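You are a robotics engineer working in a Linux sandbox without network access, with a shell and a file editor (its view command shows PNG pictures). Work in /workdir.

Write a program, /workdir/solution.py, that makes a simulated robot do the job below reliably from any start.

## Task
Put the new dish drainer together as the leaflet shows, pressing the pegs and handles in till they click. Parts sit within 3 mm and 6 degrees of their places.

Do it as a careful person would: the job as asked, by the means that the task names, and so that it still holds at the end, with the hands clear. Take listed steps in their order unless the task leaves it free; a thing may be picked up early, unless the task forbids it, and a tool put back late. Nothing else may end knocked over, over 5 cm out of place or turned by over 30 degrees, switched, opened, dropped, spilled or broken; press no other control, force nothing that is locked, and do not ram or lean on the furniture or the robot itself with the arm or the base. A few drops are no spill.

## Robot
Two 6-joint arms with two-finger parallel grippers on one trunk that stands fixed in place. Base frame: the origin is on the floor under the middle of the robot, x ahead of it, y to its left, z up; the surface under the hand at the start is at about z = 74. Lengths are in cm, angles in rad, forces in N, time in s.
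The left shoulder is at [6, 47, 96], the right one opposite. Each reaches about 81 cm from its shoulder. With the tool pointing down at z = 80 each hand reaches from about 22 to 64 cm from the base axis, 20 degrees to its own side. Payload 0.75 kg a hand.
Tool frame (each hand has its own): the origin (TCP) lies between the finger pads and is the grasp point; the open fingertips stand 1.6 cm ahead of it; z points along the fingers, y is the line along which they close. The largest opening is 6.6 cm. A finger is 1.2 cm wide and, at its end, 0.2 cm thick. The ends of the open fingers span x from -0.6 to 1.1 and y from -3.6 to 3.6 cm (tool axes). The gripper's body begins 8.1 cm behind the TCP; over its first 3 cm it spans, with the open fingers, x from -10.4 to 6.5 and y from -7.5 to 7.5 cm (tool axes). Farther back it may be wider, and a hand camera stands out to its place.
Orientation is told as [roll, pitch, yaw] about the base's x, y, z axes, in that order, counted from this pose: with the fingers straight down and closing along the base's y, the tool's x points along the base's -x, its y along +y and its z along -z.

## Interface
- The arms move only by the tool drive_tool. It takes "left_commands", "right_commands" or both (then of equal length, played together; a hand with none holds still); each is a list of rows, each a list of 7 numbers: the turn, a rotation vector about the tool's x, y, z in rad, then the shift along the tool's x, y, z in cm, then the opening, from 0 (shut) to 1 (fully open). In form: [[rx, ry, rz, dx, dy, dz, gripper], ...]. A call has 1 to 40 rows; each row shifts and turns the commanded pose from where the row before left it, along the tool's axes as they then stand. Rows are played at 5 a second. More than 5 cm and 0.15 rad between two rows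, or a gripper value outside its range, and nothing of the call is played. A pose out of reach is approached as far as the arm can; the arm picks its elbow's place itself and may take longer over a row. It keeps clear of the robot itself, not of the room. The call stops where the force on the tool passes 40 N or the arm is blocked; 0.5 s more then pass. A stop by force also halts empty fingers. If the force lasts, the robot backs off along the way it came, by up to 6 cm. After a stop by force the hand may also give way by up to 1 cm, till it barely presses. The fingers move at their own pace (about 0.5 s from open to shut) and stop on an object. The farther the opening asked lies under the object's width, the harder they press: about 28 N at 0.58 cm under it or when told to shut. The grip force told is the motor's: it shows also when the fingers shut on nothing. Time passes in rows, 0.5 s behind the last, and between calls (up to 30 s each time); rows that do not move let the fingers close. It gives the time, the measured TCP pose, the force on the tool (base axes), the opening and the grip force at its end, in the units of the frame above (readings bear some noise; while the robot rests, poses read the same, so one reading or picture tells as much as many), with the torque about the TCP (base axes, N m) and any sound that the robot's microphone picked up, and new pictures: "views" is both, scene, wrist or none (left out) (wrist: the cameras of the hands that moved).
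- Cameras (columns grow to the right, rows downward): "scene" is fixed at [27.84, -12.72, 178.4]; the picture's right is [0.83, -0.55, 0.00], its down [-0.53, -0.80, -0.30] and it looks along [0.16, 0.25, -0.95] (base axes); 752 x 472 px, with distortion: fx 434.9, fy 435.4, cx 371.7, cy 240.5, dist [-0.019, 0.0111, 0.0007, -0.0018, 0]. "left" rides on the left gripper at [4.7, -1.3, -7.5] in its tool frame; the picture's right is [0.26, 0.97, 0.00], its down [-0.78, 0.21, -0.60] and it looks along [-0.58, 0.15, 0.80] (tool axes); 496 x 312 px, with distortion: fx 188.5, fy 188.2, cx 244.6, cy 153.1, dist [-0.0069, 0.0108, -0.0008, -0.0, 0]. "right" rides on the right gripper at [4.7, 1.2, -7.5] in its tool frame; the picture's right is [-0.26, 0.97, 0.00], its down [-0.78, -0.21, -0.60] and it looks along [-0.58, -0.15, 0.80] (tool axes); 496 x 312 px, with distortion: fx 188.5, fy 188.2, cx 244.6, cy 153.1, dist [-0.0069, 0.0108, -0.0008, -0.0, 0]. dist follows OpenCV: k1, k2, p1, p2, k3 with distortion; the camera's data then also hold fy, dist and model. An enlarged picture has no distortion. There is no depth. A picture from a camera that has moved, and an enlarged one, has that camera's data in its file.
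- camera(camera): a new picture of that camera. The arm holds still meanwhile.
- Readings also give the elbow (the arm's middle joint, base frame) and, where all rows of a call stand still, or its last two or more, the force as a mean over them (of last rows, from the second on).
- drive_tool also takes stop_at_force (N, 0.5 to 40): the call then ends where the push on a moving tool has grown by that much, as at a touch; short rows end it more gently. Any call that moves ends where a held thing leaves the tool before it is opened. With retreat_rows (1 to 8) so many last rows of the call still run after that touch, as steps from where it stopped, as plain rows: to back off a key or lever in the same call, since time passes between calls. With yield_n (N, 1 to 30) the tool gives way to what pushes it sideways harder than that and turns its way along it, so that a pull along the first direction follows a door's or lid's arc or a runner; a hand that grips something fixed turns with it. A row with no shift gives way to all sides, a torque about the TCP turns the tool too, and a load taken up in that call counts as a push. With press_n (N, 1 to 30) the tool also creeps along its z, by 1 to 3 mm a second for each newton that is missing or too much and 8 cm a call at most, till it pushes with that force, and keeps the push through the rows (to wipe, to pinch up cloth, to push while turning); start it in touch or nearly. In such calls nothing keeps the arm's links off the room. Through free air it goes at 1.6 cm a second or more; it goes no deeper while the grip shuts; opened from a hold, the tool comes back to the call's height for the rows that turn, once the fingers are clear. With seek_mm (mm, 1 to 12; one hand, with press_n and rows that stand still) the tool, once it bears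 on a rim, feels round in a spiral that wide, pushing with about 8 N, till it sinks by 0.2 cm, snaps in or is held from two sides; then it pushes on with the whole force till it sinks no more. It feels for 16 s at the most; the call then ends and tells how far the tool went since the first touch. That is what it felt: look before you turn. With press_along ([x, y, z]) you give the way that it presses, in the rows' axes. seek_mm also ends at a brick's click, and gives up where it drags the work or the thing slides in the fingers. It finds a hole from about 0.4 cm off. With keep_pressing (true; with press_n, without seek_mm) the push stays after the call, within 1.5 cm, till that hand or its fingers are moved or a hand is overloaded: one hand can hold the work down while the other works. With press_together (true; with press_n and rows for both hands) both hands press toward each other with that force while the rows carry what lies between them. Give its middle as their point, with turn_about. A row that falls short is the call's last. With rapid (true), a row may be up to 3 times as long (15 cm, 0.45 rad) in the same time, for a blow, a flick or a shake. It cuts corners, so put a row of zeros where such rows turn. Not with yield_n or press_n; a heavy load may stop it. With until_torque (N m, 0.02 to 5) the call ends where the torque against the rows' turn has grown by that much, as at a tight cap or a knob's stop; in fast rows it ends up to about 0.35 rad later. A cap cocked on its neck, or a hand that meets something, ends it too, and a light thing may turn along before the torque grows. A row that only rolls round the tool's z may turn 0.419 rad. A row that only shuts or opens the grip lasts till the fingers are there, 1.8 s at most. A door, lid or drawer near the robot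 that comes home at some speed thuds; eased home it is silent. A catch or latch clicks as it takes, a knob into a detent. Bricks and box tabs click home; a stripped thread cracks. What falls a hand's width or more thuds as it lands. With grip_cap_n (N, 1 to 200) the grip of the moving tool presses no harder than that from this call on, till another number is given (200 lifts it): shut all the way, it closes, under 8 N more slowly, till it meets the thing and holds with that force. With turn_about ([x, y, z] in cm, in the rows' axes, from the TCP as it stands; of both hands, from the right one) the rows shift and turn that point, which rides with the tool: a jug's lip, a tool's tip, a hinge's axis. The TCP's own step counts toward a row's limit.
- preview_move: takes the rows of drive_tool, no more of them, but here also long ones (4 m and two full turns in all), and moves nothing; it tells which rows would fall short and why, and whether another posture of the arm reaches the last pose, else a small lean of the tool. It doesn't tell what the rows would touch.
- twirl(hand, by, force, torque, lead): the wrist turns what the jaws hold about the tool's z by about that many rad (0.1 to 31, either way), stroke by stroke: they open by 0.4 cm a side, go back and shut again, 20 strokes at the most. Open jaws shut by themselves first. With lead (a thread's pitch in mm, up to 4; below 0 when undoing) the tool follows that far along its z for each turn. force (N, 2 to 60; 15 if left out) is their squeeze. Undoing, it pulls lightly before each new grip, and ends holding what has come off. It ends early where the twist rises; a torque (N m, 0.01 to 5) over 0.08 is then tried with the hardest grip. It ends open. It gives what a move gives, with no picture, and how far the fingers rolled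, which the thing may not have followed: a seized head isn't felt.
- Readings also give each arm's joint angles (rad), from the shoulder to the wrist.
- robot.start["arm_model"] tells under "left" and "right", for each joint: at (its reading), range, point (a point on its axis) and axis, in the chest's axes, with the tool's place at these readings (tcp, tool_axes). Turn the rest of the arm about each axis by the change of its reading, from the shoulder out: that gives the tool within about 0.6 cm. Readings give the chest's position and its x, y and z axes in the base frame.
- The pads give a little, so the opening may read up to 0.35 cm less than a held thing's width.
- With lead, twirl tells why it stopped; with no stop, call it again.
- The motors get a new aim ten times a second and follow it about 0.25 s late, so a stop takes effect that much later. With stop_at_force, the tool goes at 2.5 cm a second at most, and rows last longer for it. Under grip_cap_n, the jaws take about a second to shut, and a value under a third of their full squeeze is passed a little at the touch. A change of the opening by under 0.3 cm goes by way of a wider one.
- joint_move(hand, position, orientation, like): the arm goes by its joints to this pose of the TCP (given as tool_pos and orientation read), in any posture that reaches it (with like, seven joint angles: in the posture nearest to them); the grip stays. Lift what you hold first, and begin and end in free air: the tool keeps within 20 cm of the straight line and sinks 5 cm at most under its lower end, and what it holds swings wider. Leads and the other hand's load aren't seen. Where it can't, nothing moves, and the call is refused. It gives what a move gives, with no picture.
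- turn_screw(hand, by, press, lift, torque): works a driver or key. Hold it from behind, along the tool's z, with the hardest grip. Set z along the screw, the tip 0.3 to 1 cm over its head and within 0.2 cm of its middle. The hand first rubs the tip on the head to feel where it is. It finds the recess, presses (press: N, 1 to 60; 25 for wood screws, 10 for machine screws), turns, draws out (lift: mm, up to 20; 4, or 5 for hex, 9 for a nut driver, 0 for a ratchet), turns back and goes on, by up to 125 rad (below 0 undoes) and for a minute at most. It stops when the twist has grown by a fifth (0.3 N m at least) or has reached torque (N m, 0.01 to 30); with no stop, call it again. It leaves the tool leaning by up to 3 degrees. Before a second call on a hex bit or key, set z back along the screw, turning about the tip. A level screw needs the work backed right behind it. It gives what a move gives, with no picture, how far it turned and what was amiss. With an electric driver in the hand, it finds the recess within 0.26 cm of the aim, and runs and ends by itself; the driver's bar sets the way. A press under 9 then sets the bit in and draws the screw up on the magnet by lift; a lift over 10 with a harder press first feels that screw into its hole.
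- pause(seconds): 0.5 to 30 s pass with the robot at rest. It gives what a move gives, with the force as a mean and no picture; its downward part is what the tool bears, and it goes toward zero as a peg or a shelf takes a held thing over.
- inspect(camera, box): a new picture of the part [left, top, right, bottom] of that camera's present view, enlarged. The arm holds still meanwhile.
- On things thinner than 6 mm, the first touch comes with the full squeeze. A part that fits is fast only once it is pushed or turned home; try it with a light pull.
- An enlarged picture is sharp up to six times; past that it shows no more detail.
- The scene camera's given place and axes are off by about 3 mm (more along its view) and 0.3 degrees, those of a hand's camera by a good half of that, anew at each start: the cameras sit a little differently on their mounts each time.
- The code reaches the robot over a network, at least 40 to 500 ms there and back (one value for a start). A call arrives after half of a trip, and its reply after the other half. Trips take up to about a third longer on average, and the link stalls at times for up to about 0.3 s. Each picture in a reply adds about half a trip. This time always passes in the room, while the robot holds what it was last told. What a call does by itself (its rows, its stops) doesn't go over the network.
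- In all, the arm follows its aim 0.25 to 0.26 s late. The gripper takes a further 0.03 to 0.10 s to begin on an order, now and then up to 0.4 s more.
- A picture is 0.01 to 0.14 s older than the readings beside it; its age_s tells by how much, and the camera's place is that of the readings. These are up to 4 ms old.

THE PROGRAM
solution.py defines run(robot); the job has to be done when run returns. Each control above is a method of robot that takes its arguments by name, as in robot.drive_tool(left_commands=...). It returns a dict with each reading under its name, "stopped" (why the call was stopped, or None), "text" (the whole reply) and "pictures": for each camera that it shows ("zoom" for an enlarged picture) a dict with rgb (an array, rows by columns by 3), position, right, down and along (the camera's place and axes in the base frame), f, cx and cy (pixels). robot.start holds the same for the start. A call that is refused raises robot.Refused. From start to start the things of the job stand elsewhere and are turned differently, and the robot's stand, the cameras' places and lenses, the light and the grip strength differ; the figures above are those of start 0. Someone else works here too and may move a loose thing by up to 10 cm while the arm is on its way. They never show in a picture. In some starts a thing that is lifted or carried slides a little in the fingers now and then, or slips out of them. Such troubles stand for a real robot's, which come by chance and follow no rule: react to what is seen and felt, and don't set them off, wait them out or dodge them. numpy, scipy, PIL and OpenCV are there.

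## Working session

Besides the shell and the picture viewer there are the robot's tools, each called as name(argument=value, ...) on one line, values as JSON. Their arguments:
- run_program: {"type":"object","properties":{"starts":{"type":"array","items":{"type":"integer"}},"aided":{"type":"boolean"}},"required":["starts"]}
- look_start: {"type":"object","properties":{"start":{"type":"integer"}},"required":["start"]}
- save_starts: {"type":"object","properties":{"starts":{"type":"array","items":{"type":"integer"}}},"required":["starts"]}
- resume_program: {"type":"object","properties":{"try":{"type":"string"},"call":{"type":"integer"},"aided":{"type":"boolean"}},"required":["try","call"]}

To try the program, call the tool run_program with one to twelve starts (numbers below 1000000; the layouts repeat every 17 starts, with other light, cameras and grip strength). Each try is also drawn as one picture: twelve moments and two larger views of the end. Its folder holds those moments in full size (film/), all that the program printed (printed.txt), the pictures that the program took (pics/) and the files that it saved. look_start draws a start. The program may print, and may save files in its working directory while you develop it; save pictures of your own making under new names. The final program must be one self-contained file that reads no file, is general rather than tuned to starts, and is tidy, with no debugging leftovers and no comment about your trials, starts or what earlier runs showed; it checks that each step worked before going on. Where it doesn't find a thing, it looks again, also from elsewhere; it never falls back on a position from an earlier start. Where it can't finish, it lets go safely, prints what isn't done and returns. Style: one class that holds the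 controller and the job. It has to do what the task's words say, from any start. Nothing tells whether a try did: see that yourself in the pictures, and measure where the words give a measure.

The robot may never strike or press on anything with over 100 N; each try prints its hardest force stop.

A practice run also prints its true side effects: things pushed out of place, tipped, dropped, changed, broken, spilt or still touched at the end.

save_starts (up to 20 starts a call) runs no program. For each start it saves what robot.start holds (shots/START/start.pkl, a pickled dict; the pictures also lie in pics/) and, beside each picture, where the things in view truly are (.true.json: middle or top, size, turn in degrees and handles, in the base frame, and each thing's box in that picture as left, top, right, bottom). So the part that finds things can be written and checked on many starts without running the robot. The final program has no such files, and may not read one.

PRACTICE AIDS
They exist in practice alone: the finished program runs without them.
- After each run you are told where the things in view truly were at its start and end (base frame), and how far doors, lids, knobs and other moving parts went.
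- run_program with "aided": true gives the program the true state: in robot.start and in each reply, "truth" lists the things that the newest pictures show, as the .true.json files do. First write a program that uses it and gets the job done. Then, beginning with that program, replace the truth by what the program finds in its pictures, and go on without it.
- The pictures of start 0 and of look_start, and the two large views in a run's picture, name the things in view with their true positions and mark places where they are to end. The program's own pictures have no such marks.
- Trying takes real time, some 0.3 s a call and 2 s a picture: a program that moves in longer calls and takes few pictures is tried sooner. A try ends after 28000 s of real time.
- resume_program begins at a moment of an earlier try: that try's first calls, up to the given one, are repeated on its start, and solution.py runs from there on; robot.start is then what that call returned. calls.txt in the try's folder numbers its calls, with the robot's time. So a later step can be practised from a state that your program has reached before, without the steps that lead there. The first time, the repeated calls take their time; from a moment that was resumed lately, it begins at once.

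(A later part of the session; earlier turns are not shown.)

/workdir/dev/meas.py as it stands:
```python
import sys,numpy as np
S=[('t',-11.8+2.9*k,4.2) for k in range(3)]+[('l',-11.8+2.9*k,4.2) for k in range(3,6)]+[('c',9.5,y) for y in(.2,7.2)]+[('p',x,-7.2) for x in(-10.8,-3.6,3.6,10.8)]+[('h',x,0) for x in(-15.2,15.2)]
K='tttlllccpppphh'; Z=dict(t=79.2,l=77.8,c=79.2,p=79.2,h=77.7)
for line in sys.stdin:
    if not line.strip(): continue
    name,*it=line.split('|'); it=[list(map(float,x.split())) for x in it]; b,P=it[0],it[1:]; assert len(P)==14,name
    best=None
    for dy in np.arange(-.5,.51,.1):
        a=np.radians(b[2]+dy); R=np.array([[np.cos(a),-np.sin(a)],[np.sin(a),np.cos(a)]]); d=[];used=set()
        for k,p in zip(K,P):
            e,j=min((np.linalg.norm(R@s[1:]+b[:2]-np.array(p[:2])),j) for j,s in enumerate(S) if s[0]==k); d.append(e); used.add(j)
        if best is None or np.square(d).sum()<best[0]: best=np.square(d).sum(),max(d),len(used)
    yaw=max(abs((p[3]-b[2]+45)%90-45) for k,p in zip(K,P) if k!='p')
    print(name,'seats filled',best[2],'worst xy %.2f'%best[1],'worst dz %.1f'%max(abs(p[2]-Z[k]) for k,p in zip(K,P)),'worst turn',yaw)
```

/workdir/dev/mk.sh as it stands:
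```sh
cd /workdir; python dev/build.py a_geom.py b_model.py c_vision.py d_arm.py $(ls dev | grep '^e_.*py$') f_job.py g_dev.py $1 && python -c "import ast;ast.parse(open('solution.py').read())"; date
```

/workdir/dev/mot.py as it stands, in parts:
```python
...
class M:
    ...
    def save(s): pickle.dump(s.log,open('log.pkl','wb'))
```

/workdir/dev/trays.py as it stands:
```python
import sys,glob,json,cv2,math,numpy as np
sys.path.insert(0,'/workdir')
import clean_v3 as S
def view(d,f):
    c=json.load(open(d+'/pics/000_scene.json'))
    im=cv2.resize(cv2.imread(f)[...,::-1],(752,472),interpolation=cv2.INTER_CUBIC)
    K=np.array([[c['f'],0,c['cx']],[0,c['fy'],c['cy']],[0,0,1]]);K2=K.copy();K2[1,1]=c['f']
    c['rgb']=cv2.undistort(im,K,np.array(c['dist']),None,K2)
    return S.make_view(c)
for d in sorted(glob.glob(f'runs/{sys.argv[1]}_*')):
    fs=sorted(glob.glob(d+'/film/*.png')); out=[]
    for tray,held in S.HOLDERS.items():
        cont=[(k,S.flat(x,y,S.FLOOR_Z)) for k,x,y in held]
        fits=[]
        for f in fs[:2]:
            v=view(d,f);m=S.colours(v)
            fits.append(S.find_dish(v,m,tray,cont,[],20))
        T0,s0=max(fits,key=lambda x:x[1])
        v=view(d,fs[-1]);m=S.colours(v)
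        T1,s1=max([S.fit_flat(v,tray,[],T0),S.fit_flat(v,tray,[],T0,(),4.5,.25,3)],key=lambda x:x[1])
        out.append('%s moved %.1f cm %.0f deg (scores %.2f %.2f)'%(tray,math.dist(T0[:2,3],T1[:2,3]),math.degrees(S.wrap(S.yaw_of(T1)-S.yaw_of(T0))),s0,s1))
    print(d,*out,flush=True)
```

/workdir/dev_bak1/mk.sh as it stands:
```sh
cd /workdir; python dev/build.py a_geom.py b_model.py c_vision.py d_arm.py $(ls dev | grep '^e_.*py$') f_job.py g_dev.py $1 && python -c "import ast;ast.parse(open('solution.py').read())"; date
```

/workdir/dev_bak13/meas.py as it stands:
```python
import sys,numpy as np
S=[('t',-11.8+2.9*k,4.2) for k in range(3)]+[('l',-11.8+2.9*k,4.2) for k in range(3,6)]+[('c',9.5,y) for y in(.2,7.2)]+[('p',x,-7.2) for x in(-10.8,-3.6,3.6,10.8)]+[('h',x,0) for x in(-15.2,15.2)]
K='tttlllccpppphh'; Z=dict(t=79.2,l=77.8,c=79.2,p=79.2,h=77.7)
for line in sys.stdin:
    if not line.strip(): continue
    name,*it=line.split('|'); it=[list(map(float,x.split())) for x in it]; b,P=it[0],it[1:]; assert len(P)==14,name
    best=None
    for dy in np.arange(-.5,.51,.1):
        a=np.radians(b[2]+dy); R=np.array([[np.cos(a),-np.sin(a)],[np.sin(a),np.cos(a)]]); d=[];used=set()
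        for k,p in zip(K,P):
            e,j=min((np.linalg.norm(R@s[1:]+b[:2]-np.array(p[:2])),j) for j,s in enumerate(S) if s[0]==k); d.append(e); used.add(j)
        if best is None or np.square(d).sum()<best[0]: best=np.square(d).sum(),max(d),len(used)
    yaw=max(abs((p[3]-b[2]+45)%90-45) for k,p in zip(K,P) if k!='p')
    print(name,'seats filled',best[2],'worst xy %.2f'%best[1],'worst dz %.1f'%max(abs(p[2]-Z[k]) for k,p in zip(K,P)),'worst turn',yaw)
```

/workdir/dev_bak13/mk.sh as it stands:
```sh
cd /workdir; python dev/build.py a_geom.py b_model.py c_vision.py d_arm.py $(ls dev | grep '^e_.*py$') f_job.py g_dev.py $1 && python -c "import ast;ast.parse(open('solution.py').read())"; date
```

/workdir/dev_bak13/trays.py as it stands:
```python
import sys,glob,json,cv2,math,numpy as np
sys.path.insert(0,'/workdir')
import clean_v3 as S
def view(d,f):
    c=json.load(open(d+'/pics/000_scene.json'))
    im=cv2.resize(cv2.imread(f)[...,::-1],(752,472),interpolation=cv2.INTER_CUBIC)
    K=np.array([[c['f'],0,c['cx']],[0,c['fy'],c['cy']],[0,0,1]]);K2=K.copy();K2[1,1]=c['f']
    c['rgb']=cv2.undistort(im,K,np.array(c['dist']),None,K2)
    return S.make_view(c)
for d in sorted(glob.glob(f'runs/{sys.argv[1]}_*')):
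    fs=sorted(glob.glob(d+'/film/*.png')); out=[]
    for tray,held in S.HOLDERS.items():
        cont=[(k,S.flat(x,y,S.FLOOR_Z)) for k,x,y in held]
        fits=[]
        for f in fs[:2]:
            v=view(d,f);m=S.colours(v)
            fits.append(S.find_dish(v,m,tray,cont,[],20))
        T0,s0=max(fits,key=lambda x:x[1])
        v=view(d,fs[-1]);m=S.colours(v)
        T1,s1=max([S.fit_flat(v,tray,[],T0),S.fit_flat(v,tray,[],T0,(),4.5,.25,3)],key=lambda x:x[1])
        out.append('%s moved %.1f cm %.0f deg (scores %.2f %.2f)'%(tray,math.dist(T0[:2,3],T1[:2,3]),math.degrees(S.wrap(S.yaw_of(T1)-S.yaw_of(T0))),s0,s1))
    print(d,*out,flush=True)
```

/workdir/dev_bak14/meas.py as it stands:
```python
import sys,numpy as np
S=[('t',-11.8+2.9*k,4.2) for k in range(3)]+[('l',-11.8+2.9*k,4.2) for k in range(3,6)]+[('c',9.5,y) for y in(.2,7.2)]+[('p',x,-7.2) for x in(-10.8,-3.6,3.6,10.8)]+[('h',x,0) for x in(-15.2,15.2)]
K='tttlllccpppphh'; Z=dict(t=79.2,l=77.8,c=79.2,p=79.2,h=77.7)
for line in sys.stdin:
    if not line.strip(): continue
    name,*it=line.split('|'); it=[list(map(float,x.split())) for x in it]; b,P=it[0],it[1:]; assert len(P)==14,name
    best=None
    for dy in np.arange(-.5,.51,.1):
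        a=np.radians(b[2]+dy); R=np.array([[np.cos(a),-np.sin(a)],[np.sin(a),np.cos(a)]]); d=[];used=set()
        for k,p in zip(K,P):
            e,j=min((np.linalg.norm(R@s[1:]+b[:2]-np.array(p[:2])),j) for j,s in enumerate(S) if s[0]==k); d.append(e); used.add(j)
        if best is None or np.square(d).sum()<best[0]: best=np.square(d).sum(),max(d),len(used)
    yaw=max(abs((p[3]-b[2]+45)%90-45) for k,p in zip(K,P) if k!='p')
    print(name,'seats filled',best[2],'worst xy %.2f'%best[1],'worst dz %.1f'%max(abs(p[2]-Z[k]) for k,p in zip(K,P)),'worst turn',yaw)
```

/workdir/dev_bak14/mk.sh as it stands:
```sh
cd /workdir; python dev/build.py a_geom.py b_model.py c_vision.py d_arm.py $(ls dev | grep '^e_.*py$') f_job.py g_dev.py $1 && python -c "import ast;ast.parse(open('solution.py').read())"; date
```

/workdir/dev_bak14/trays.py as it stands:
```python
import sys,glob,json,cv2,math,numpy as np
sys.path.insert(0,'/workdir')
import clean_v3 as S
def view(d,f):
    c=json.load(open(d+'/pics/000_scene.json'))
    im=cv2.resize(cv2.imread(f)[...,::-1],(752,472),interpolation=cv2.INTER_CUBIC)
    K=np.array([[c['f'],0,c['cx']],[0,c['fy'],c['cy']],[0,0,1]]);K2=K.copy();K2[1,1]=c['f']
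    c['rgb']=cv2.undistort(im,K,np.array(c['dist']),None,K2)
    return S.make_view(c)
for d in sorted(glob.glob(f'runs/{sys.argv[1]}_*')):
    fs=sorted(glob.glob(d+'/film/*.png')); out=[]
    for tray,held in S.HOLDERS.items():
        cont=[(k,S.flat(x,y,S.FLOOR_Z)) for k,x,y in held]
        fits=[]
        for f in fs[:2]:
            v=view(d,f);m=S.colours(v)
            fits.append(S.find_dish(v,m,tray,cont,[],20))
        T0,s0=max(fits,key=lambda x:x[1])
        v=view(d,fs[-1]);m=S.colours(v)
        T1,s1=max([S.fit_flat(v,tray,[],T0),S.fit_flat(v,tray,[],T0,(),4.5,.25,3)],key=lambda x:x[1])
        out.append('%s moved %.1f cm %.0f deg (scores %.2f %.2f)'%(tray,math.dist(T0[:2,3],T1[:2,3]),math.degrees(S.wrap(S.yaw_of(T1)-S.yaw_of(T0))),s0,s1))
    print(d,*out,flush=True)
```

```bash
cd /workdir; python dev/meas.py <<'E'
160|44.4 9.2 -3|38.6 13.7 79.2 -3|32.9 14.0 79.2 -3|35.7 13.9 79.2 -3|44.5 13.3 77.8 -3|47.4 13.2 77.8 -3|41.5 13.6 77.8 -3|53.9 8.8 79.2 87|54.3 15.8 79.2 177|40.3 2.0 79.2 146|33.1 2.5 79.2 147|47.6 1.7 79.2 56|54.8 1.4 79.2 56|29.2 10.1 77.7 -3|59.6 8.3 77.7 -3
161|43.7 4.5 -6|35.3 9.6 79.2 -6|32.4 9.9 79.2 -6|38.1 9.4 79.2 -6|43.9 8.7 77.8 -6|46.8 8.4 77.8 174|41.0 9.1 77.8 -6|53.1 3.7 79.2 -96|53.8 10.7 79.2 84|32.2 -1.5 79.2 25|39.3 -2.3 79.2 143|46.4 -3.2 79.2 143|53.6 -3.8 79.2 24|28.5 6.1 77.7 -6|58.8 3.0 77.7 -6
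162|40.1 4.6 -33|35.0 13.0 79.2 -33|32.6 14.6 79.2 -33|37.4 11.4 79.2 -33|42.2 8.3 77.8 -33|39.9 9.8 77.8 -33|44.7 6.7 77.8 -33|48.2 -0.4 79.2 57|52.0 5.5 79.2 146|45.2 -7.3 79.2 116|39.2 -3.4 79.2 26|33.1 0.5 79.2 57|27.1 4.5 79.2 118|27.4 12.9 77.7 -33|52.9 -3.7 77.7 -34
163|47.2 -2.7 -21|40.4 4.4 79.2 -21|37.8 5.5 79.2 -21|43.1 3.4 79.2 -21|45.9 2.3 77.8 -21|51.3 0.3 77.8 -21|48.6 1.3 77.8 -21|56.1 -5.9 79.2 -111|58.6 0.6 79.2 159|54.6 -13.3 79.2 129|47.9 -10.7 79.2 99|41.3 -8.2 79.2 -111|34.5 -5.5 79.2 69|61.4 -8.2 77.7 159|33.1 2.8 77.7 -21
164|40.8 -5.2 -41|36.9 3.8 79.2 139|34.8 5.8 79.2 139|39.1 1.9 79.2 139|43.5 -1.9 77.8 139|41.3 0.0 77.8 139|45.7 -3.8 77.8 139|48.1 -11.3 79.2 -131|52.7 -6.0 79.2 -41|44.2 -17.7 79.2 48|38.7 -13.0 79.2 49|33.3 -8.2 79.2 49|28.0 -3.4 79.2 49|29.4 4.8 77.7 -41|52.3 -15.2 77.7 -41
165|42.3 2.4 -14|34.7 8.7 79.2 -14|31.9 9.4 79.2 -14|37.5 8.0 79.2 -14|43.2 6.5 77.8 -14|46.0 5.8 77.8 166|40.3 7.2 77.8 166|53.3 7.1 79.2 -14|51.5 0.3 79.2 76|50.9 -7.3 79.2 136|44.0 -5.5 79.2 154|37.0 -3.7 79.2 46|30.0 -1.9 79.2 75|57.0 -1.3 77.7 -14|27.6 6.2 77.7 -15
166|39.4 -6.8 -62|38.9 3.0 79.2 118|37.5 5.5 79.2 118|40.3 0.4 79.2 118|43.0 -4.6 77.8 -62|41.6 -2.1 77.8 118|44.4 -7.2 77.8 118|50.2 -11.8 79.2 119|44.1 -15.1 79.2 -152|38.2 -19.7 79.2 28|34.7 -13.4 79.2 28|31.3 -7.1 79.2 28|27.9 -0.7 79.2 28|46.6 -20.2 77.7 -61|32.2 6.6 77.7 -62
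167|46.3 1.7 -31|40.9 9.9 79.2 -31|38.5 11.4 79.2 -31|43.4 8.4 79.2 -31|48.4 5.4 77.8 -31|45.9 6.9 77.8 149|50.9 3.9 77.8 -31|54.5 -3.1 79.2 59|58.2 2.9 79.2 148|51.9 -10.1 79.2 119|45.7 -6.4 79.2 118|39.5 -2.6 79.2 148|33.3 1.1 79.2 118|59.3 -6.2 77.7 -31|33.4 9.6 77.7 -31
168|40.1 0.4 -38|35.6 9.2 79.2 -38|33.3 11.0 79.2 -38|37.9 7.4 79.2 -38|42.4 3.9 77.8 -38|40.2 5.7 77.8 142|44.8 2.1 77.8 142|52.0 0.3 79.2 52|47.8 -5.2 79.2 142|44.2 -11.8 79.2 52|38.4 -7.4 79.2 53|32.9 -3.1 79.2 -97|27.1 1.4 79.2 53|52.1 -8.9 77.7 -38|28.1 9.7 77.7 -38
169|42.7 6.1 -14|37.9 11.6 79.2 -14|32.2 13.0 79.2 -14|35.1 12.3 79.2 -14|43.6 10.2 77.8 -14|46.4 9.5 77.8 -14|40.7 10.9 77.8 -14|53.6 10.8 79.2 76|51.9 4.0 79.2 -14|30.3 1.6 79.2 138|37.4 -0.1 79.2 136|44.5 -1.8 79.2 138|51.4 -3.5 79.2 45|57.5 2.4 77.7 -14|27.9 9.7 77.7 -14
170|44.0 7.4 -5|35.5 12.4 79.2 175|32.6 12.7 79.2 175|38.4 12.1 79.2 175|44.2 11.6 77.8 -6|41.3 11.9 77.8 -5|47.1 11.3 77.8 -5|54.1 13.7 79.2 -95|53.4 6.7 79.2 -5|32.4 1.1 79.2 146|39.7 0.5 79.2 169|46.9 -0.1 79.2 55|54.1 -0.7 79.2 54|28.9 8.8 77.7 -5|59.1 6.0 77.7 -5
171|46.7 1.0 -30|43.7 7.7 79.2 -31|38.7 10.7 79.2 -30|41.2 9.2 79.2 -30|46.2 6.3 77.8 -30|51.2 3.3 77.8 -31|48.7 4.8 77.8 -31|58.5 2.4 79.2 60|55.0 -3.6 79.2 -120|52.3 -10.6 79.2 121|46.2 -7.0 79.2 120|39.8 -3.4 79.2 151|33.7 0.3 79.3 149|33.6 8.8 77.7 -31|59.8 -6.7 77.7 150
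E
python dev/trays.py 046; ls runs/046_start160/pics | wc -l; ls runs/046_start160/pics | head -5; ls runs/046_start160/film
```

```text
160 seats filled 14 worst xy 0.24 worst dz 0.0 worst turn 0.0
161 seats filled 14 worst xy 0.21 worst dz 0.0 worst turn 0.0
162 seats filled 14 worst xy 0.10 worst dz 0.0 worst turn 1.0
163 seats filled 14 worst xy 0.11 worst dz 0.0 worst turn 0.0
164 seats filled 14 worst xy 0.11 worst dz 0.0 worst turn 0.0
165 seats filled 14 worst xy 0.09 worst dz 0.0 worst turn 1.0
166 seats filled 14 worst xy 0.09 worst dz 0.0 worst turn 1.0
167 seats filled 14 worst xy 0.12 worst dz 0.0 worst turn 1.0
168 seats filled 14 worst xy 0.18 worst dz 0.0 worst turn 0.0
169 seats filled 14 worst xy 0.21 worst dz 0.0 worst turn 0.0
170 seats filled 14 worst xy 0.22 worst dz 0.0 worst turn 1.0
171 seats filled 14 worst xy 0.15 worst dz 0.1 worst turn 1.0
runs/046_start160 hoop_tray moved 1.5 cm -4 deg (scores 0.75 0.61) peg_tray moved 0.3 cm 1 deg (scores 0.62 0.32)
runs/046_start161 hoop_tray moved 1.9 cm -6 deg (scores 0.63 0.49) peg_tray moved 0.0 cm 0 deg (scores 0.63 0.45)
runs/046_start162 hoop_tray moved 0.8 cm -1 deg (scores 0.76 0.53) peg_tray moved 0.2 cm -0 deg (scores 0.60 0.45)
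runs/046_start163 hoop_tray moved 0.7 cm -3 deg (scores 0.77 0.63) peg_tray moved 0.2 cm -0 deg (scores 0.64 0.35)
runs/046_start164 hoop_tray moved 1.3 cm -3 deg (scores 0.67 0.34) peg_tray moved 0.2 cm -0 deg (scores 0.65 0.51)
runs/046_start165 hoop_tray moved 0.2 cm -0 deg (scores 0.74 0.60) peg_tray moved 0.3 cm 0 deg (scores 0.72 0.36)
runs/046_start166 hoop_tray moved 0.7 cm -1 deg (scores 0.47 0.31) peg_tray moved 0.2 cm 0 deg (scores 0.56 0.43)
runs/046_start167 hoop_tray moved 0.3 cm -1 deg (scores 0.73 0.54) peg_tray moved 0.3 cm 0 deg (scores 0.59 0.42)
runs/046_start168 hoop_tray moved 0.1 cm -0 deg (scores 0.74 0.61) peg_tray moved 0.4 cm -0 deg (scores 0.59 0.31)
runs/046_start169 hoop_tray moved 0.1 cm 1 deg (scores 0.64 0.36) peg_tray moved 2.0 cm -1 deg (scores 0.64 0.45)
runs/046_start170 hoop_tray moved 0.3 cm -1 deg (scores 0.73 0.62) peg_tray moved 0.3 cm 1 deg (scores 0.64 0.32)
runs/046_start171 hoop_tray moved 1.9 cm -6 deg (scores 0.71 0.63) peg_tray moved 0.4 cm 0 deg (scores 0.67 0.32)
392
000_left.json
000_left.png
000_right.json
000_right.png
000_scene.json
00_0s.png
01_46s.png
02_98s.png
03_144s.png
04_233s.png
05_325s.png
06_501s.png
07_687s.png
08_853s.png
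09_998s.png
10_1230s.png
11_1394s.png
```

View /workdir/runs/046_start160/film.png

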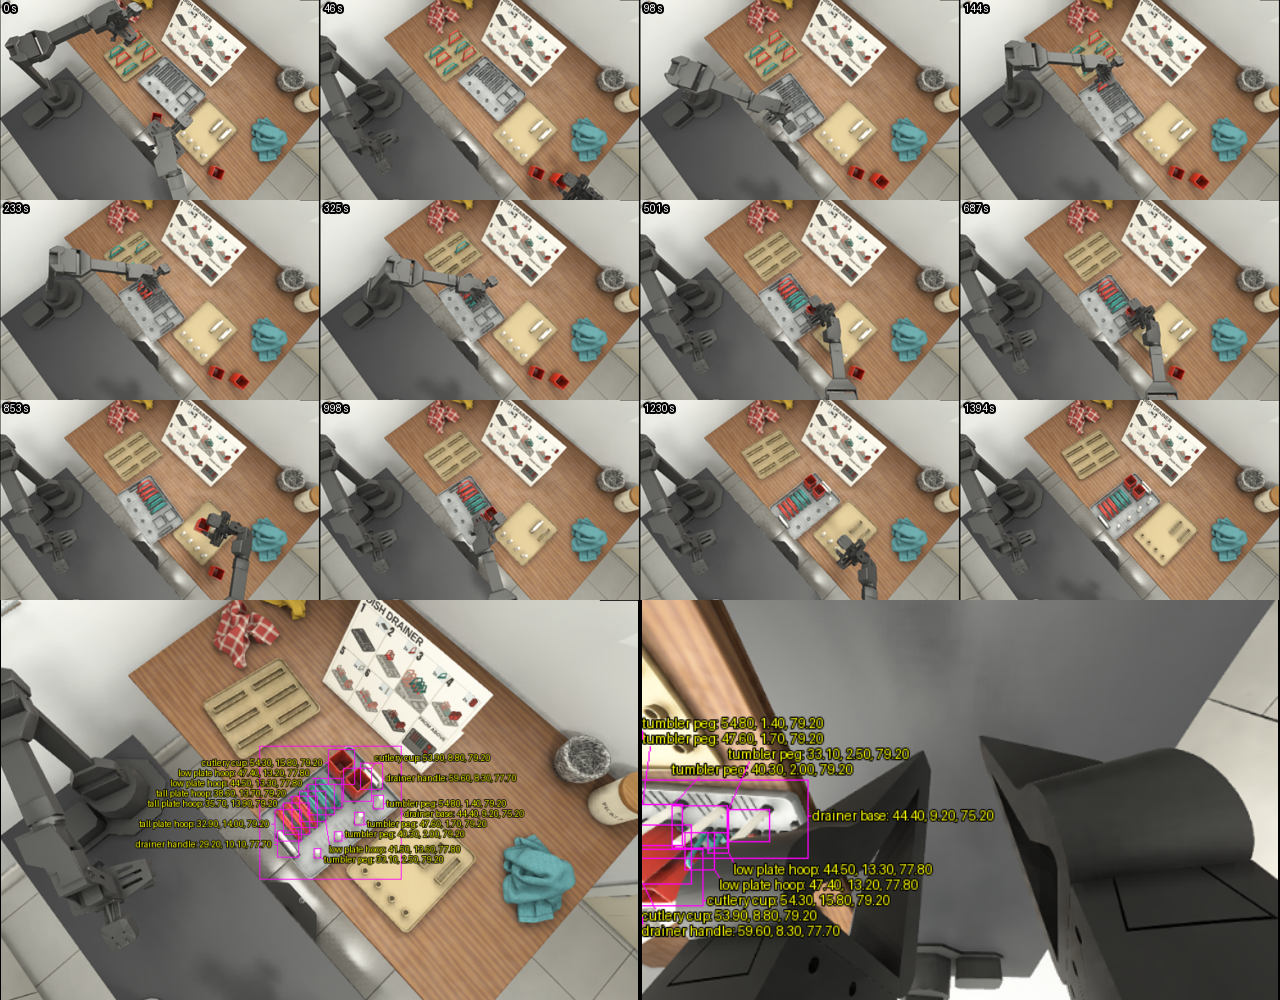

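```bash
cd /workdir; ls runs/046_start160/pics | grep png | tr '\n' ' ' | cut -c1-1500; echo; grep inspect runs/046_start160/calls.txt | awk '{printf "%d:%s@%s ", NR,$1,$2}' | cut -c600-2300
```

```text
000_left.png 000_right.png 000_scene.png 001_zoom.png 002_zoom.png 007_zoom.png 008_zoom.png 009_zoom.png 012_zoom.png 014_zoom.png 019_zoom.png 023_zoom.png 038_zoom.png 040_zoom.png 047_zoom.png 049_zoom.png 051_zoom.png 054_zoom.png 056_zoom.png 059_zoom.png 061_zoom.png 068_zoom.png 069_zoom.png 070_zoom.png 073_zoom.png 075_zoom.png 080_zoom.png 084_zoom.png 086_zoom.png 090_zoom.png 093_zoom.png 097_zoom.png 102_zoom.png 105_zoom.png 107_zoom.png 111_zoom.png 115_zoom.png 117_zoom.png 122_zoom.png 128_zoom.png 132_zoom.png 135_zoom.png 141_zoom.png 143_zoom.png 146_zoom.png 150_zoom.png 154_zoom.png 156_zoom.png 159_zoom.png 163_zoom.png 166_zoom.png 171_zoom.png 174_zoom.png 176_zoom.png 180_zoom.png 184_zoom.png 186_zoom.png 190_zoom.png 194_zoom.png 197_zoom.png 202_zoom.png 205_zoom.png 207_zoom.png 211_zoom.png 215_zoom.png 217_zoom.png 222_zoom.png 225_zoom.png 229_zoom.png 234_zoom.png 236_zoom.png 238_zoom.png 243_zoom.png 246_zoom.png 248_zoom.png 252_zoom.png 255_zoom.png 258_zoom.png 263_zoom.png 267_zoom.png 269_zoom.png 274_zoom.png 278_zoom.png 280_zoom.png 283_zoom.png 308_zoom.png 310_zoom.png 335_zoom.png 339_zoom.png 365_zoom.png 367_zoom.png 393_zoom.png 396_zoom.png 397_zoom.png 399_zoom.png 401_zoom.png 406_zoom.png 430_zoom.png 432_zoom.png 455_zoom.png 457_zoom.png 480_zoom.png 482_zoom.png 505_zoom.png 506_zoom.png 507_zoom.png 510_zoom.png 522_zoom.png 523_zoom.png 524_zoom.png 525_zoom.png 527_zoom.png 528_zoom.png 530_zoom.png 533_zoom.png 537

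255.0 53:154@261.4 54:156@264.7 55:160@271.1 56:163@275.3 57:166@279.1 58:171@286.4 59:173@290.6 60:175@293.0 61:179@298.9 62:182@306.4 63:184@309.7 64:189@318.2 65:192@322.2 66:195@326.2 67:200@333.3 68:202@337.5 69:204@339.9 70:208@345.9 71:211@353.1 72:213@356.2 73:216@360.7 74:219@364.6 75:222@368.5 76:227@375.8 77:230@386.9 78:232@389.1 79:237@397.4 80:240@405.0 81:242@408.7 82:245@413.1 83:268@457.1 84:270@460.0 85:293@507.0 86:297@513.9 87:321@562.2 88:323@564.9 89:347@617.8 90:350@627.3 91:351@628.6 92:353@634.4 93:355@638.6 94:360@647.4 95:382@692.3 96:384@694.8 97:406@737.8 98:408@740.5 99:430@786.3 100:432@788.8 101:454@842.9 102:455@844.0 103:456@844.5 104:458@852.9 105:470@880.0 106:471@881.3 107:472@881.6 108:473@883.1 109:475@888.1 110:476@888.7 111:478@896.3 112:480@898.2 113:484@904.7 114:487@910.9 115:489@914.6 116:491@917.0 117:496@924.6 118:501@932.3 119:503@936.5 120:505@938.3 121:509@944.5 122:512@953.8 123:514@957.5 124:516@960.0 125:520@965.8 126:525@973.4 127:528@979.2 128:530@981.5 129:534@987.5 130:537@994.5 131:539@997.9 132:541@1000.2 133:544@1004.2 134:546@1006.5 135:554@1019.7 136:557@1031.0 137:559@1034.0 138:564@1042.4 139:566@1045.3 140:568@1049.1 141:570@1053.4 142:572@1057.9 143:574@1062.2 144:576@1066.5 145:578@1070.3 146:580@1074.1 147:582@1076.2 148:588@1089.6 149:590@1097.0 150:592@1100.2 151:597@1108.3 152:602@1120.4 153:604@1127.8 154:606@1130.0 155:610@1135.9 156:613@1143.9 157:615@1147.5 158:618@1152.1 159:620@1154.5 160:623@1158.9 161:625@1161.1 162:633@1175.9 163:635@1179.9 164:637@1181.8 165:641@1188.1 166:644@1194.5 167:646@1198.7 168:648@1201.0 169:659@1221.2 170:662@1226.3 171:664@1228.2 172:668@1234.5 173:671@1240.9 174:67
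```

```bash
cd /workdir; python - <<'E'
from PIL import Image, ImageDraw
ns=[267,269,274,278,280,283,308,310,335,406,430,432]
ims=[Image.open(f'runs/046_start160/pics/{n:03d}_zoom.png').convert('RGB') for n in ns]; print(ims[0].size)
w=520;h=int(w*ims[0].size[1]/ims[0].size[0])
S=Image.new('RGB',(w*3,h*4))
for k,(im,n) in enumerate(zip(ims,ns)):
    t=im.resize((w,h),Image.LANCZOS); ImageDraw.Draw(t).text((5,5),str(n),fill=(255,255,0)); S.paste(t,(k%3*w,k//3*h))
S.save('/tmp/cup160.png')
E
```

```text
(496, 312)
```

View /tmp/cup160.png

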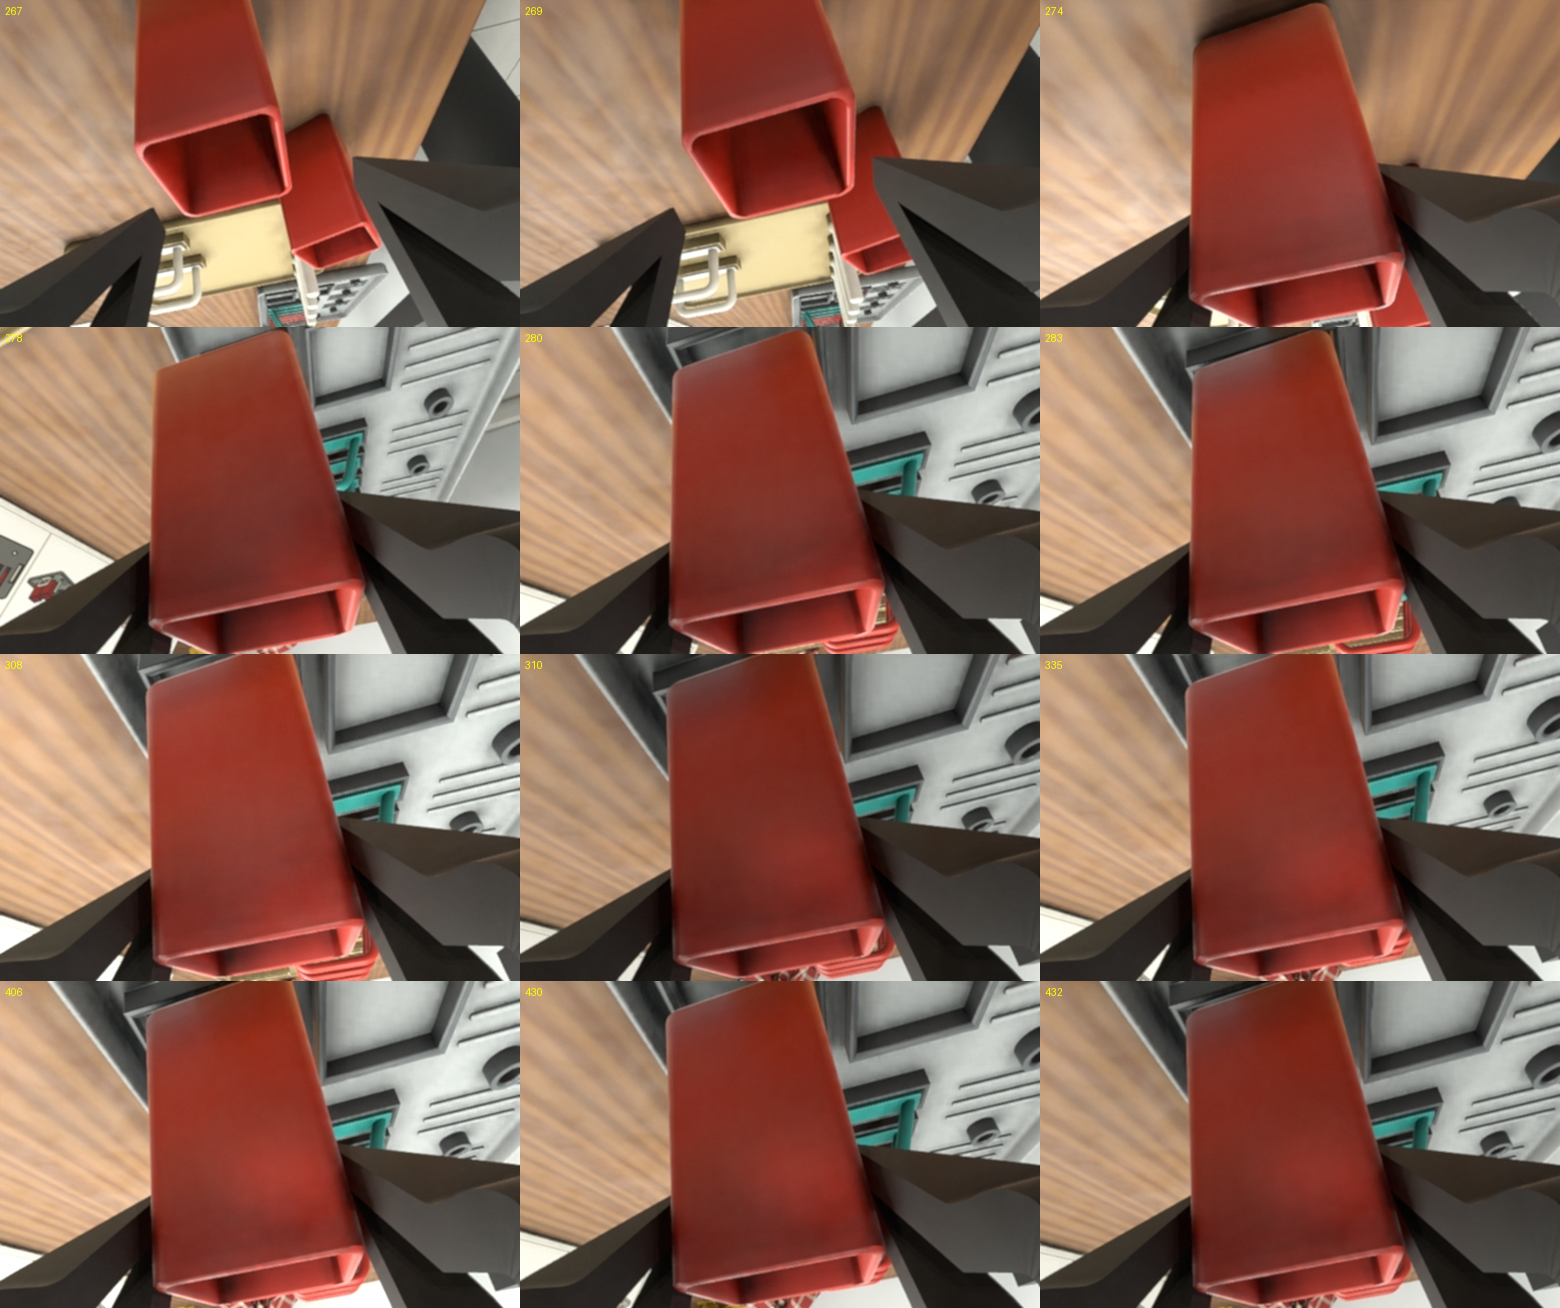

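```bash
cd /workdir; cmp solution.py clean_v4.py && sh dev/mk.sh
```

```text
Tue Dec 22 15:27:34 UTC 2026
```

run_program(starts=[160,162], aided=true)

```text
start 160: the program ran to its end; ended at 986 s after 561 calls; force stops 0; side effects: none; picture: runs/047_start160/film.png
truly, at the start (base frame, cm): drainer base middle [54.2, 14.2, 75.2], turned -89.0 degrees; tall plate hoop middle [59.2, 52.0, 79.1], turned -94.0 degrees; tall plate hoop middle [44.7, 46.0, 79.1], turned -94.0 degrees; tall plate hoop middle [58.2, 38.0, 79.1], turned -94.0 degrees; low plate hoop middle [45.2, 53.0, 77.7], turned -94.0 degrees; low plate hoop middle [58.7, 45.0, 77.7], turned -94.0 degrees; low plate hoop middle [44.2, 39.0, 77.7], turned -94.0 degrees; cutlery cup middle [38.3, -33.6, 78.7], turned 113.0 degrees; cutlery cup middle [35.0, 6.0, 78.7], turned 37.0 degrees; tumbler peg middle [40.0, -9.0, 79.1], turned 90.0 degrees; tumbler peg middle [40.0, -14.0, 79.1], turned 90.0 degrees; tumbler peg middle [40.0, -19.0, 79.1], turned 90.0 degrees; tumbler peg middle [40.0, -24.0, 79.1], turned 90.0 degrees; drainer handle middle [56.5, -18.5, 77.6], turned -90.0 degrees; drainer handle middle [56.5, -24.5, 77.6], turned -90.0 degrees; hoop packing tray middle [51.7, 45.5, 74.8], turned -94.0 degrees
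truly, at the end (base frame, cm): drainer base middle [44.6, 8.2, 75.2], turned -4.0 degrees; tall plate hoop middle [38.9, 12.8, 79.2], turned -4.0 degrees; tall plate hoop middle [33.1, 13.1, 79.2], turned -4.0 degrees; tall plate hoop middle [36.0, 13.0, 79.2], turned -4.0 degrees; low plate hoop middle [44.7, 12.5, 77.8], turned -4.0 degrees; low plate hoop middle [47.6, 12.3, 77.8], turned -4.0 degrees; low plate hoop middle [41.8, 12.6, 77.8], turned -4.0 degrees; cutlery cup middle [54.1, 7.8, 79.2], turned 86.0 degrees; cutlery cup middle [54.5, 14.8, 79.2], turned 176.0 degrees; tumbler peg middle [33.3, 1.5, 79.2], turned 146.0 degrees; tumbler peg middle [47.8, 0.7, 79.2], turned 145.0 degrees; tumbler peg middle [40.6, 1.1, 79.2], turned 146.0 degrees; tumbler peg middle [55.0, 0.4, 79.2], turned 56.0 degrees; drainer handle middle [29.5, 9.2, 77.7], turned -4.0 degrees; drainer handle middle [59.8, 7.3, 77.7], turned -4.0 degrees
the pegs' tray is not where it was
The drainer is put together.

start 162: the program ran to its end; ended at 1035 s after 574 calls; force stops 0; side effects: none; picture: runs/047_start162/film.png
truly, at the start (base frame, cm): drainer base middle [48.3, 4.6, 75.2], turned -86.0 degrees; tall plate hoop middle [55.1, 44.0, 79.1], turned -95.0 degrees; tall plate hoop middle [40.6, 38.1, 79.1], turned -95.0 degrees; tall plate hoop middle [54.0, 30.0, 79.1], turned -95.0 degrees; low plate hoop middle [41.2, 45.1, 77.7], turned -95.0 degrees; low plate hoop middle [54.6, 37.0, 77.7], turned -95.0 degrees; low plate hoop middle [40.0, 31.2, 77.7], turned -95.0 degrees; cutlery cup middle [29.9, -5.2, 78.7], turned 101.0 degrees; cutlery cup middle [39.7, -44.3, 78.7], turned 19.0 degrees; tumbler peg middle [35.0,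 -19.0, 79.1], turned 90.0 degrees; tumbler peg middle [35.0, -24.0, 79.1], turned 90.0 degrees; tumbler peg middle [35.0, -29.0, 79.1], turned 90.0 degrees; tumbler peg middle [35.0, -34.0, 79.1], turned 90.0 degrees; drainer handle middle [51.5, -28.5, 77.6], turned -90.0 degrees; drainer handle middle [51.5, -34.5, 77.6], turned -90.0 degrees; peg packing tray middle [45.5, -26.5, 74.8], turned -90.0 degrees
truly, at the end (base frame, cm): drainer base middle [39.1, 3.7, 75.2], turned -30.0 degrees; tall plate hoop middle [33.6, 11.8, 79.2], turned -30.0 degrees; tall plate hoop middle [31.1, 13.3, 79.2], turned -30.0 degrees; tall plate hoop middle [36.1, 10.4, 79.2], turned -30.0 degrees; low plate hoop middle [41.1, 7.4, 77.8], turned -30.0 degrees; low plate hoop middle [38.6, 8.9, 77.8], turned -30.0 degrees; low plate hoop middle [43.6, 6.0, 77.8], turned -30.0 degrees; cutlery cup middle [47.4, -0.9, 79.2], turned 60.0 degrees; cutlery cup middle [51.0, 5.1, 79.2], turned 150.0 degrees; tumbler peg middle [26.1, 3.0, 79.2], turned 59.0 degrees; tumbler peg middle [32.4, -0.8, 79.2], turned 29.0 degrees; tumbler peg middle [38.6, -4.3, 79.2], turned 29.0 degrees; tumbler peg middle [44.9, -8.0, 79.2], turned 147.0 degrees; drainer handle middle [26.0, 11.4, 77.7], turned -31.0 degrees; drainer handle middle [52.3, -4.0, 77.7], turned -30.0 degrees
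the cup is not where it was
the cup does not go in
The drainer is put together.
```

```bash
cd /workdir; cp clean_v4.py solution.py; awk '/FIT \(cup/{p=1} /FIT \(handle/{p=0} p' runs/047_start162/log.txt | cut -c1-190 | awk '/touch/{n++; if(n%6!=1) next} {print}' | head -90
```

```text
366/223 FIT (cup 9.50 7.20 0) right 4.58 0.50 
381/226 hand cup 0.41 [0.41 -0.24 -0.17 | -10.8 -0.6 3.7] #61
381/226 TROUBLE the cup is not where it was 
388/228 survey base 0.62 [39.82  4.98] -32.46 
388/228 survey hoop_tray 0.56 [47.01 38.41] -5.96 
388/228 survey peg_tray 0.64 [ 45.12 -26.56] 0.10 
388/229 survey cup 0.62 [ 39.18 -44.41  74.  ] 18.65 
388/230 survey cup 0.55 [ 42.86 -55.53  74.  ] 1.64 
388/230 view #62
388/230 PLAN 6276 cup7 cup6 handle8 handle9 peg10 peg11 peg12 peg13 
388/230 FIT (cup 9.50 7.20 0) right 5.27 0.50 
400/232 hand cup 0.41 [0.40 -0.26 -0.17 | -10.7 -0.7 3.7] #63
402/234 hand cup 0.45 [0.27 -0.44 -0.29 | -10.2 -1.1 3.5] #64
405/235 settle [ 0.06  0.01 -0.03] 
407/236 settle [0.14 0.1  0.17] 
408/237 grip 5.14 27.50 
408/238 held 0.14 [0.04 -0.08 -0.00 | -1.1 -0.0 0.0] 
408/238 DELIVER cup base 3.92 
418/241 held 0.33 [-0.00 -0.15 -0.55 | -1.5 0.0 -0.1] 
418/241 hand base 0.76 [-0.15 0.79 -0.75 | -5.3 1.4 3.5] #65
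421/243 held 0.29 [0.00 -0.15 -0.54 | -1.6 0.0 -0.0] 
421/243 hand base 0.82 [-0.06 0.86 -0.70 | -5.6 1.9 2.4] #66
424/244 settle [ 0.25 -0.29 -0.59] 
426/245 settle [-0.38  0.03 -0.24] 
428/246 settle [-0.12  0.11  0.07] 
430/247 settle [0.03 0.05 0.44] 
430/248 held 0.33 [0.00 -0.21 -0.23 | 0.4 -0.0 -0.1] 
430/248 hand base 0.79 [-0.07 0.92 -0.73 | -5.6 2.0 2.6] #67
430/248 seen [0.26 -0.04 2.48 | 0.1 -1.9 0.2] TRUE d [ 0.16 -1.01] z 2.2 yaw -1 tilt 7 base [40.1, 4.8] -33.0 
432/249 settle [0.25 0.05 0.12] 
434/250 settle [ 0.01 -0.14 -0.19] 
436/251 settle [-0.06 -0.22 -0.18] 
438/252 settle [-0.04 -0.05  0.06] 
438/253 held 0.29 [-0.00 -0.16 -0.52 | -1.5 -0.0 -0.1] 
438/253 hand base 0.76 [-0.07 0.90 -0.72 | -5.7 2.0 2.7] #68
438/253 seen [-0.03 0.07 1.82 | 0.3 0.2 0.1] TRUE d [ 0.19 -0.87] z 1.5 yaw -1 tilt 6 base [40.2, 4.8] -33.0 
438/253 over 0 [-0.03 0.07 1.82 | 0.3 0.2 0.1] TRUE d [ 0.19 -0.87] z 1.5 yaw -1 tilt 6 base [40.2, 4.8] -33.0 
440/254 down [0.12 -0.54 1.80 | -1.4 -0.4 -0.3] TRUE d [ 0.3  -1.04] z 1.4 yaw -1 tilt 4 base [40.2, 4.9] -33.0 
443/255 touch [0. 0.] [0.20 -0.04 1.73 | -0.1 -0.3 -0.5] TRUE d [ 0.25 -0.59] z 1.3 yaw -1 tilt 3 base [40.2, 4.9] -33.0 
455/261 push 4 [-0.17 0.01 1.15 | 0.4 0.2 -0.1] TRUE d [-0.17 -0.73] z 1.0 yaw -1 tilt 8 base [40.2, 4.9] -32.0 
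455/262 held 0.31 [0.00 -0.19 -0.12 | -0.1 -0.0 0.0] 0.31 [-0.00 -0.19 -0.01 | 0.5 1.9 0.1] 
455/262 hand base 0.75 [-0.16 0.91 -0.70 | -5.8 2.1 2.8] #69
455/262 seen [-0.11 0.35 1.36 | 2.4 0.1 0.1] TRUE d [-0.17 -0.73] z 1.0 yaw -1 tilt 8 base [40.2, 4.9] -32.0 
460/264 touch [ 0.2  -0.13] [-0.11 -0.20 1.23 | 0.4 0.2 0.1] TRUE d [ 0.   -0.62] z 0.9 yaw -1 tilt 10 base [40.5, 5.3] -32.0 
470/269 push 4 [-0.13 0.37 0.60 | 0.5 0.4 -0.1] TRUE d [0.   0.09] z 0.6 yaw -1 tilt 17 base [40.7, 5.6] -31.0 
470/270 held 0.29 [0.00 -0.02 0.41 | 0.1 0.0 0.1] 0.30 [0.00 0.01 -0.00 | -0.5 -8.2 0.2] 
470/270 hand base 0.60 [-0.81 0.94 -0.72 | -6.1 2.2 2.7] #70
470/270 seen [-0.10 -0.03 0.81 | -7.5 1.3 0.0] TRUE d [0.   0.09] z 0.6 yaw -1 tilt 17 base [40.7, 5.6] -31.0 
473/273 held 0.30 [0.00 -0.01 0.01 | -0.1 -0.0 0.1] 0.29 [-0.00 -0.00 -0.00 | -0.1 -0.3 0.1] 
473/273 hand base 0.60 [-0.84 0.88 -0.74 | -6.2 2.2 2.3] #71
476/274 settle [-1.51 -1.21  0.3 ] 
478/275 settle [-1.43 -1.35  0.27] 
480/276 settle [-1.21 -1.23  0.11] 
482/277 settle [-1.43 -1.36  0.08] 
482/278 held 0.31 [0.00 0.01 -0.18 | -1.0 -0.0 -0.0] 0.33 [-0.00 -0.05 -0.02 | -0.7 -7.2 -0.1] 
482/278 hand base 0.67 [-1.18 0.43 -0.65 | -5.3 2.2 0.9] #72
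482/278 seen [0.20 1.36 2.13 | -7.6 -0.1 -1.6] TRUE d [0.33 1.69] z 1.4 yaw -2 tilt 6 base [40.7, 5.6] -31.0 
485/279 settle [-2.87 -3.44  0.06] 
488/280 settle [-2.99 -3.56  0.05] 
491/281 settle [-3.01 -3.52  0.05] 
493/282 settle [-3.   -3.44  0.05] 
493/283 held 0.26 [0.00 0.01 -0.04 | -0.3 0.0 -0.1] 0.30 [-0.00 0.05 -0.01 | -0.6 9.3 0.1] 
493/283 hand base 0.49 [-0.90 -0.02 -0.57 | -5.2 2.2 2.2] #73
493/283 seen [0.37 5.54 1.76 | 8.8 0.9 1.3] TRUE d [0.61 1.79] z 1.2 yaw 1 tilt 0 base [39.1, 4.0] -33.0 
493/283 over 1 [0.37 5.54 1.76 | 8.8 0.9 1.3] TRUE d [0.61 1.79] z 1.2 yaw 1 tilt 0 base [39.1, 4.0] -33.0 
498/284 down [0.26 0.77 1.76 | -1.1 -0.6 -0.9] TRUE d [ 0.53 -0.06] z 1.1 yaw -3 tilt 2 base [39.9, 4.8] -30.0 
504/288 held 0.31 [0.00 0.09 -0.30 | 1.2 0.0 0.0] 0.32 [-0.00 -0.01 -0.02 | 1.2 -2.1 -0.0] 
504/288 hand base 0.58 [0.14 0.12 -0.62 | -4.9 1.7 0.6] #74
507/289 settle [-1.35 -0.31 -0.05] 
509/290 settle [-1.   -0.64 -0.07] 
511/291 settle [-1.04 -0.73 -0.05] 
514/292 settle [-0.83 -0.72 -0.06] 
514/293 held 0.31 [0.00 0.10 -0.30 | 0.1 0.0 0.0] 0.31 [-0.00 0.06 -0.00 | -0.1 5.7 0.1] 
514/293 hand base 0.69 [0.42 0.25 -0.63 | -5.4 2.0 1.4] #75
514/293 seen [0.26 0.81 1.38 | 0.2 0.4 0.8] TRUE d [0.31 0.4 ] z 1.2 yaw 2 tilt 1 base [39.4, 4.5] -32.0 
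516/294 settle [-0.37 -1.08 -0.38] 
518/295 settle [-0.33 -1.01 -0.37] 
520/296 settle [-0.7  -0.76 -0.44] 
522/297 settle [-0.77 -0.85 -0.46] 
522/298 held 0.35 [0.00 0.03 -0.13 | -0.7 -0.0 0.0] 0.30 [0.00 0.08 -0.00 | 3.5 3.6 -0.0] 
522/298 hand base 0.69 [0.42 0.24 -0.63 | -5.5 2.0 1.5] #76
522/298 seen [-0.08 1.12 1.16 | 0.5 0.6 0.1] TRUE d [0.04 0.82] z 1.1 yaw 1 tilt 4 base [39.4, 4.5] -32.0 
522/298 over 2 [-0.08 1.12 1.16 | 0.5 0.6 0.1] TRUE d [0.04 0.82] z 1.1 yaw 1 tilt 4 base [39.4, 4.5] -32.0 
524/299 down [-0.05 0.59 1.15 | -0.7 0.1 0.1] TRUE d [-0.02  0.54] z 1.0 yaw 1 tilt 6 base [39.4, 4.5] -32.0 
529/301 touch [-0.2   0.22] [-0.06 0.77 1.13 | -0.4 0.1 0.2] TRUE d [0.01 0.68] z 1.0 yaw 1 tilt 6 base [39.4, 4.5] -32.0 
548/307 touch [-0.5  -0.09] [-0.08 0.77 1.10 | -0.3 0.1 0.5] TRUE d [0.01 0.68] z 1.0 yaw 1 tilt 6 base [39.4, 4.5] -32.0 
566/313 touch [-0.62 -0.  ] [-0.09 0.71 1.11 | -0.7 0.0 0.6] TRUE d [0.01 0.68] z 1.0 yaw 1 tilt 6 base [39.4, 4.5] -32.0 
582/320 held 0.35 [-0.00 0.07 -0.19 | -0.6 0.0 -0.0] 0.37 [-0.00 0.03 -0.02 | -1.1 3.0 -0.1] 
582/320 hand base 0.71 [0.48 0.24 -0.65 | -5.5 1.9 1.4] #77
584/321 settle [-0.31  0.17 -0.31] 
```

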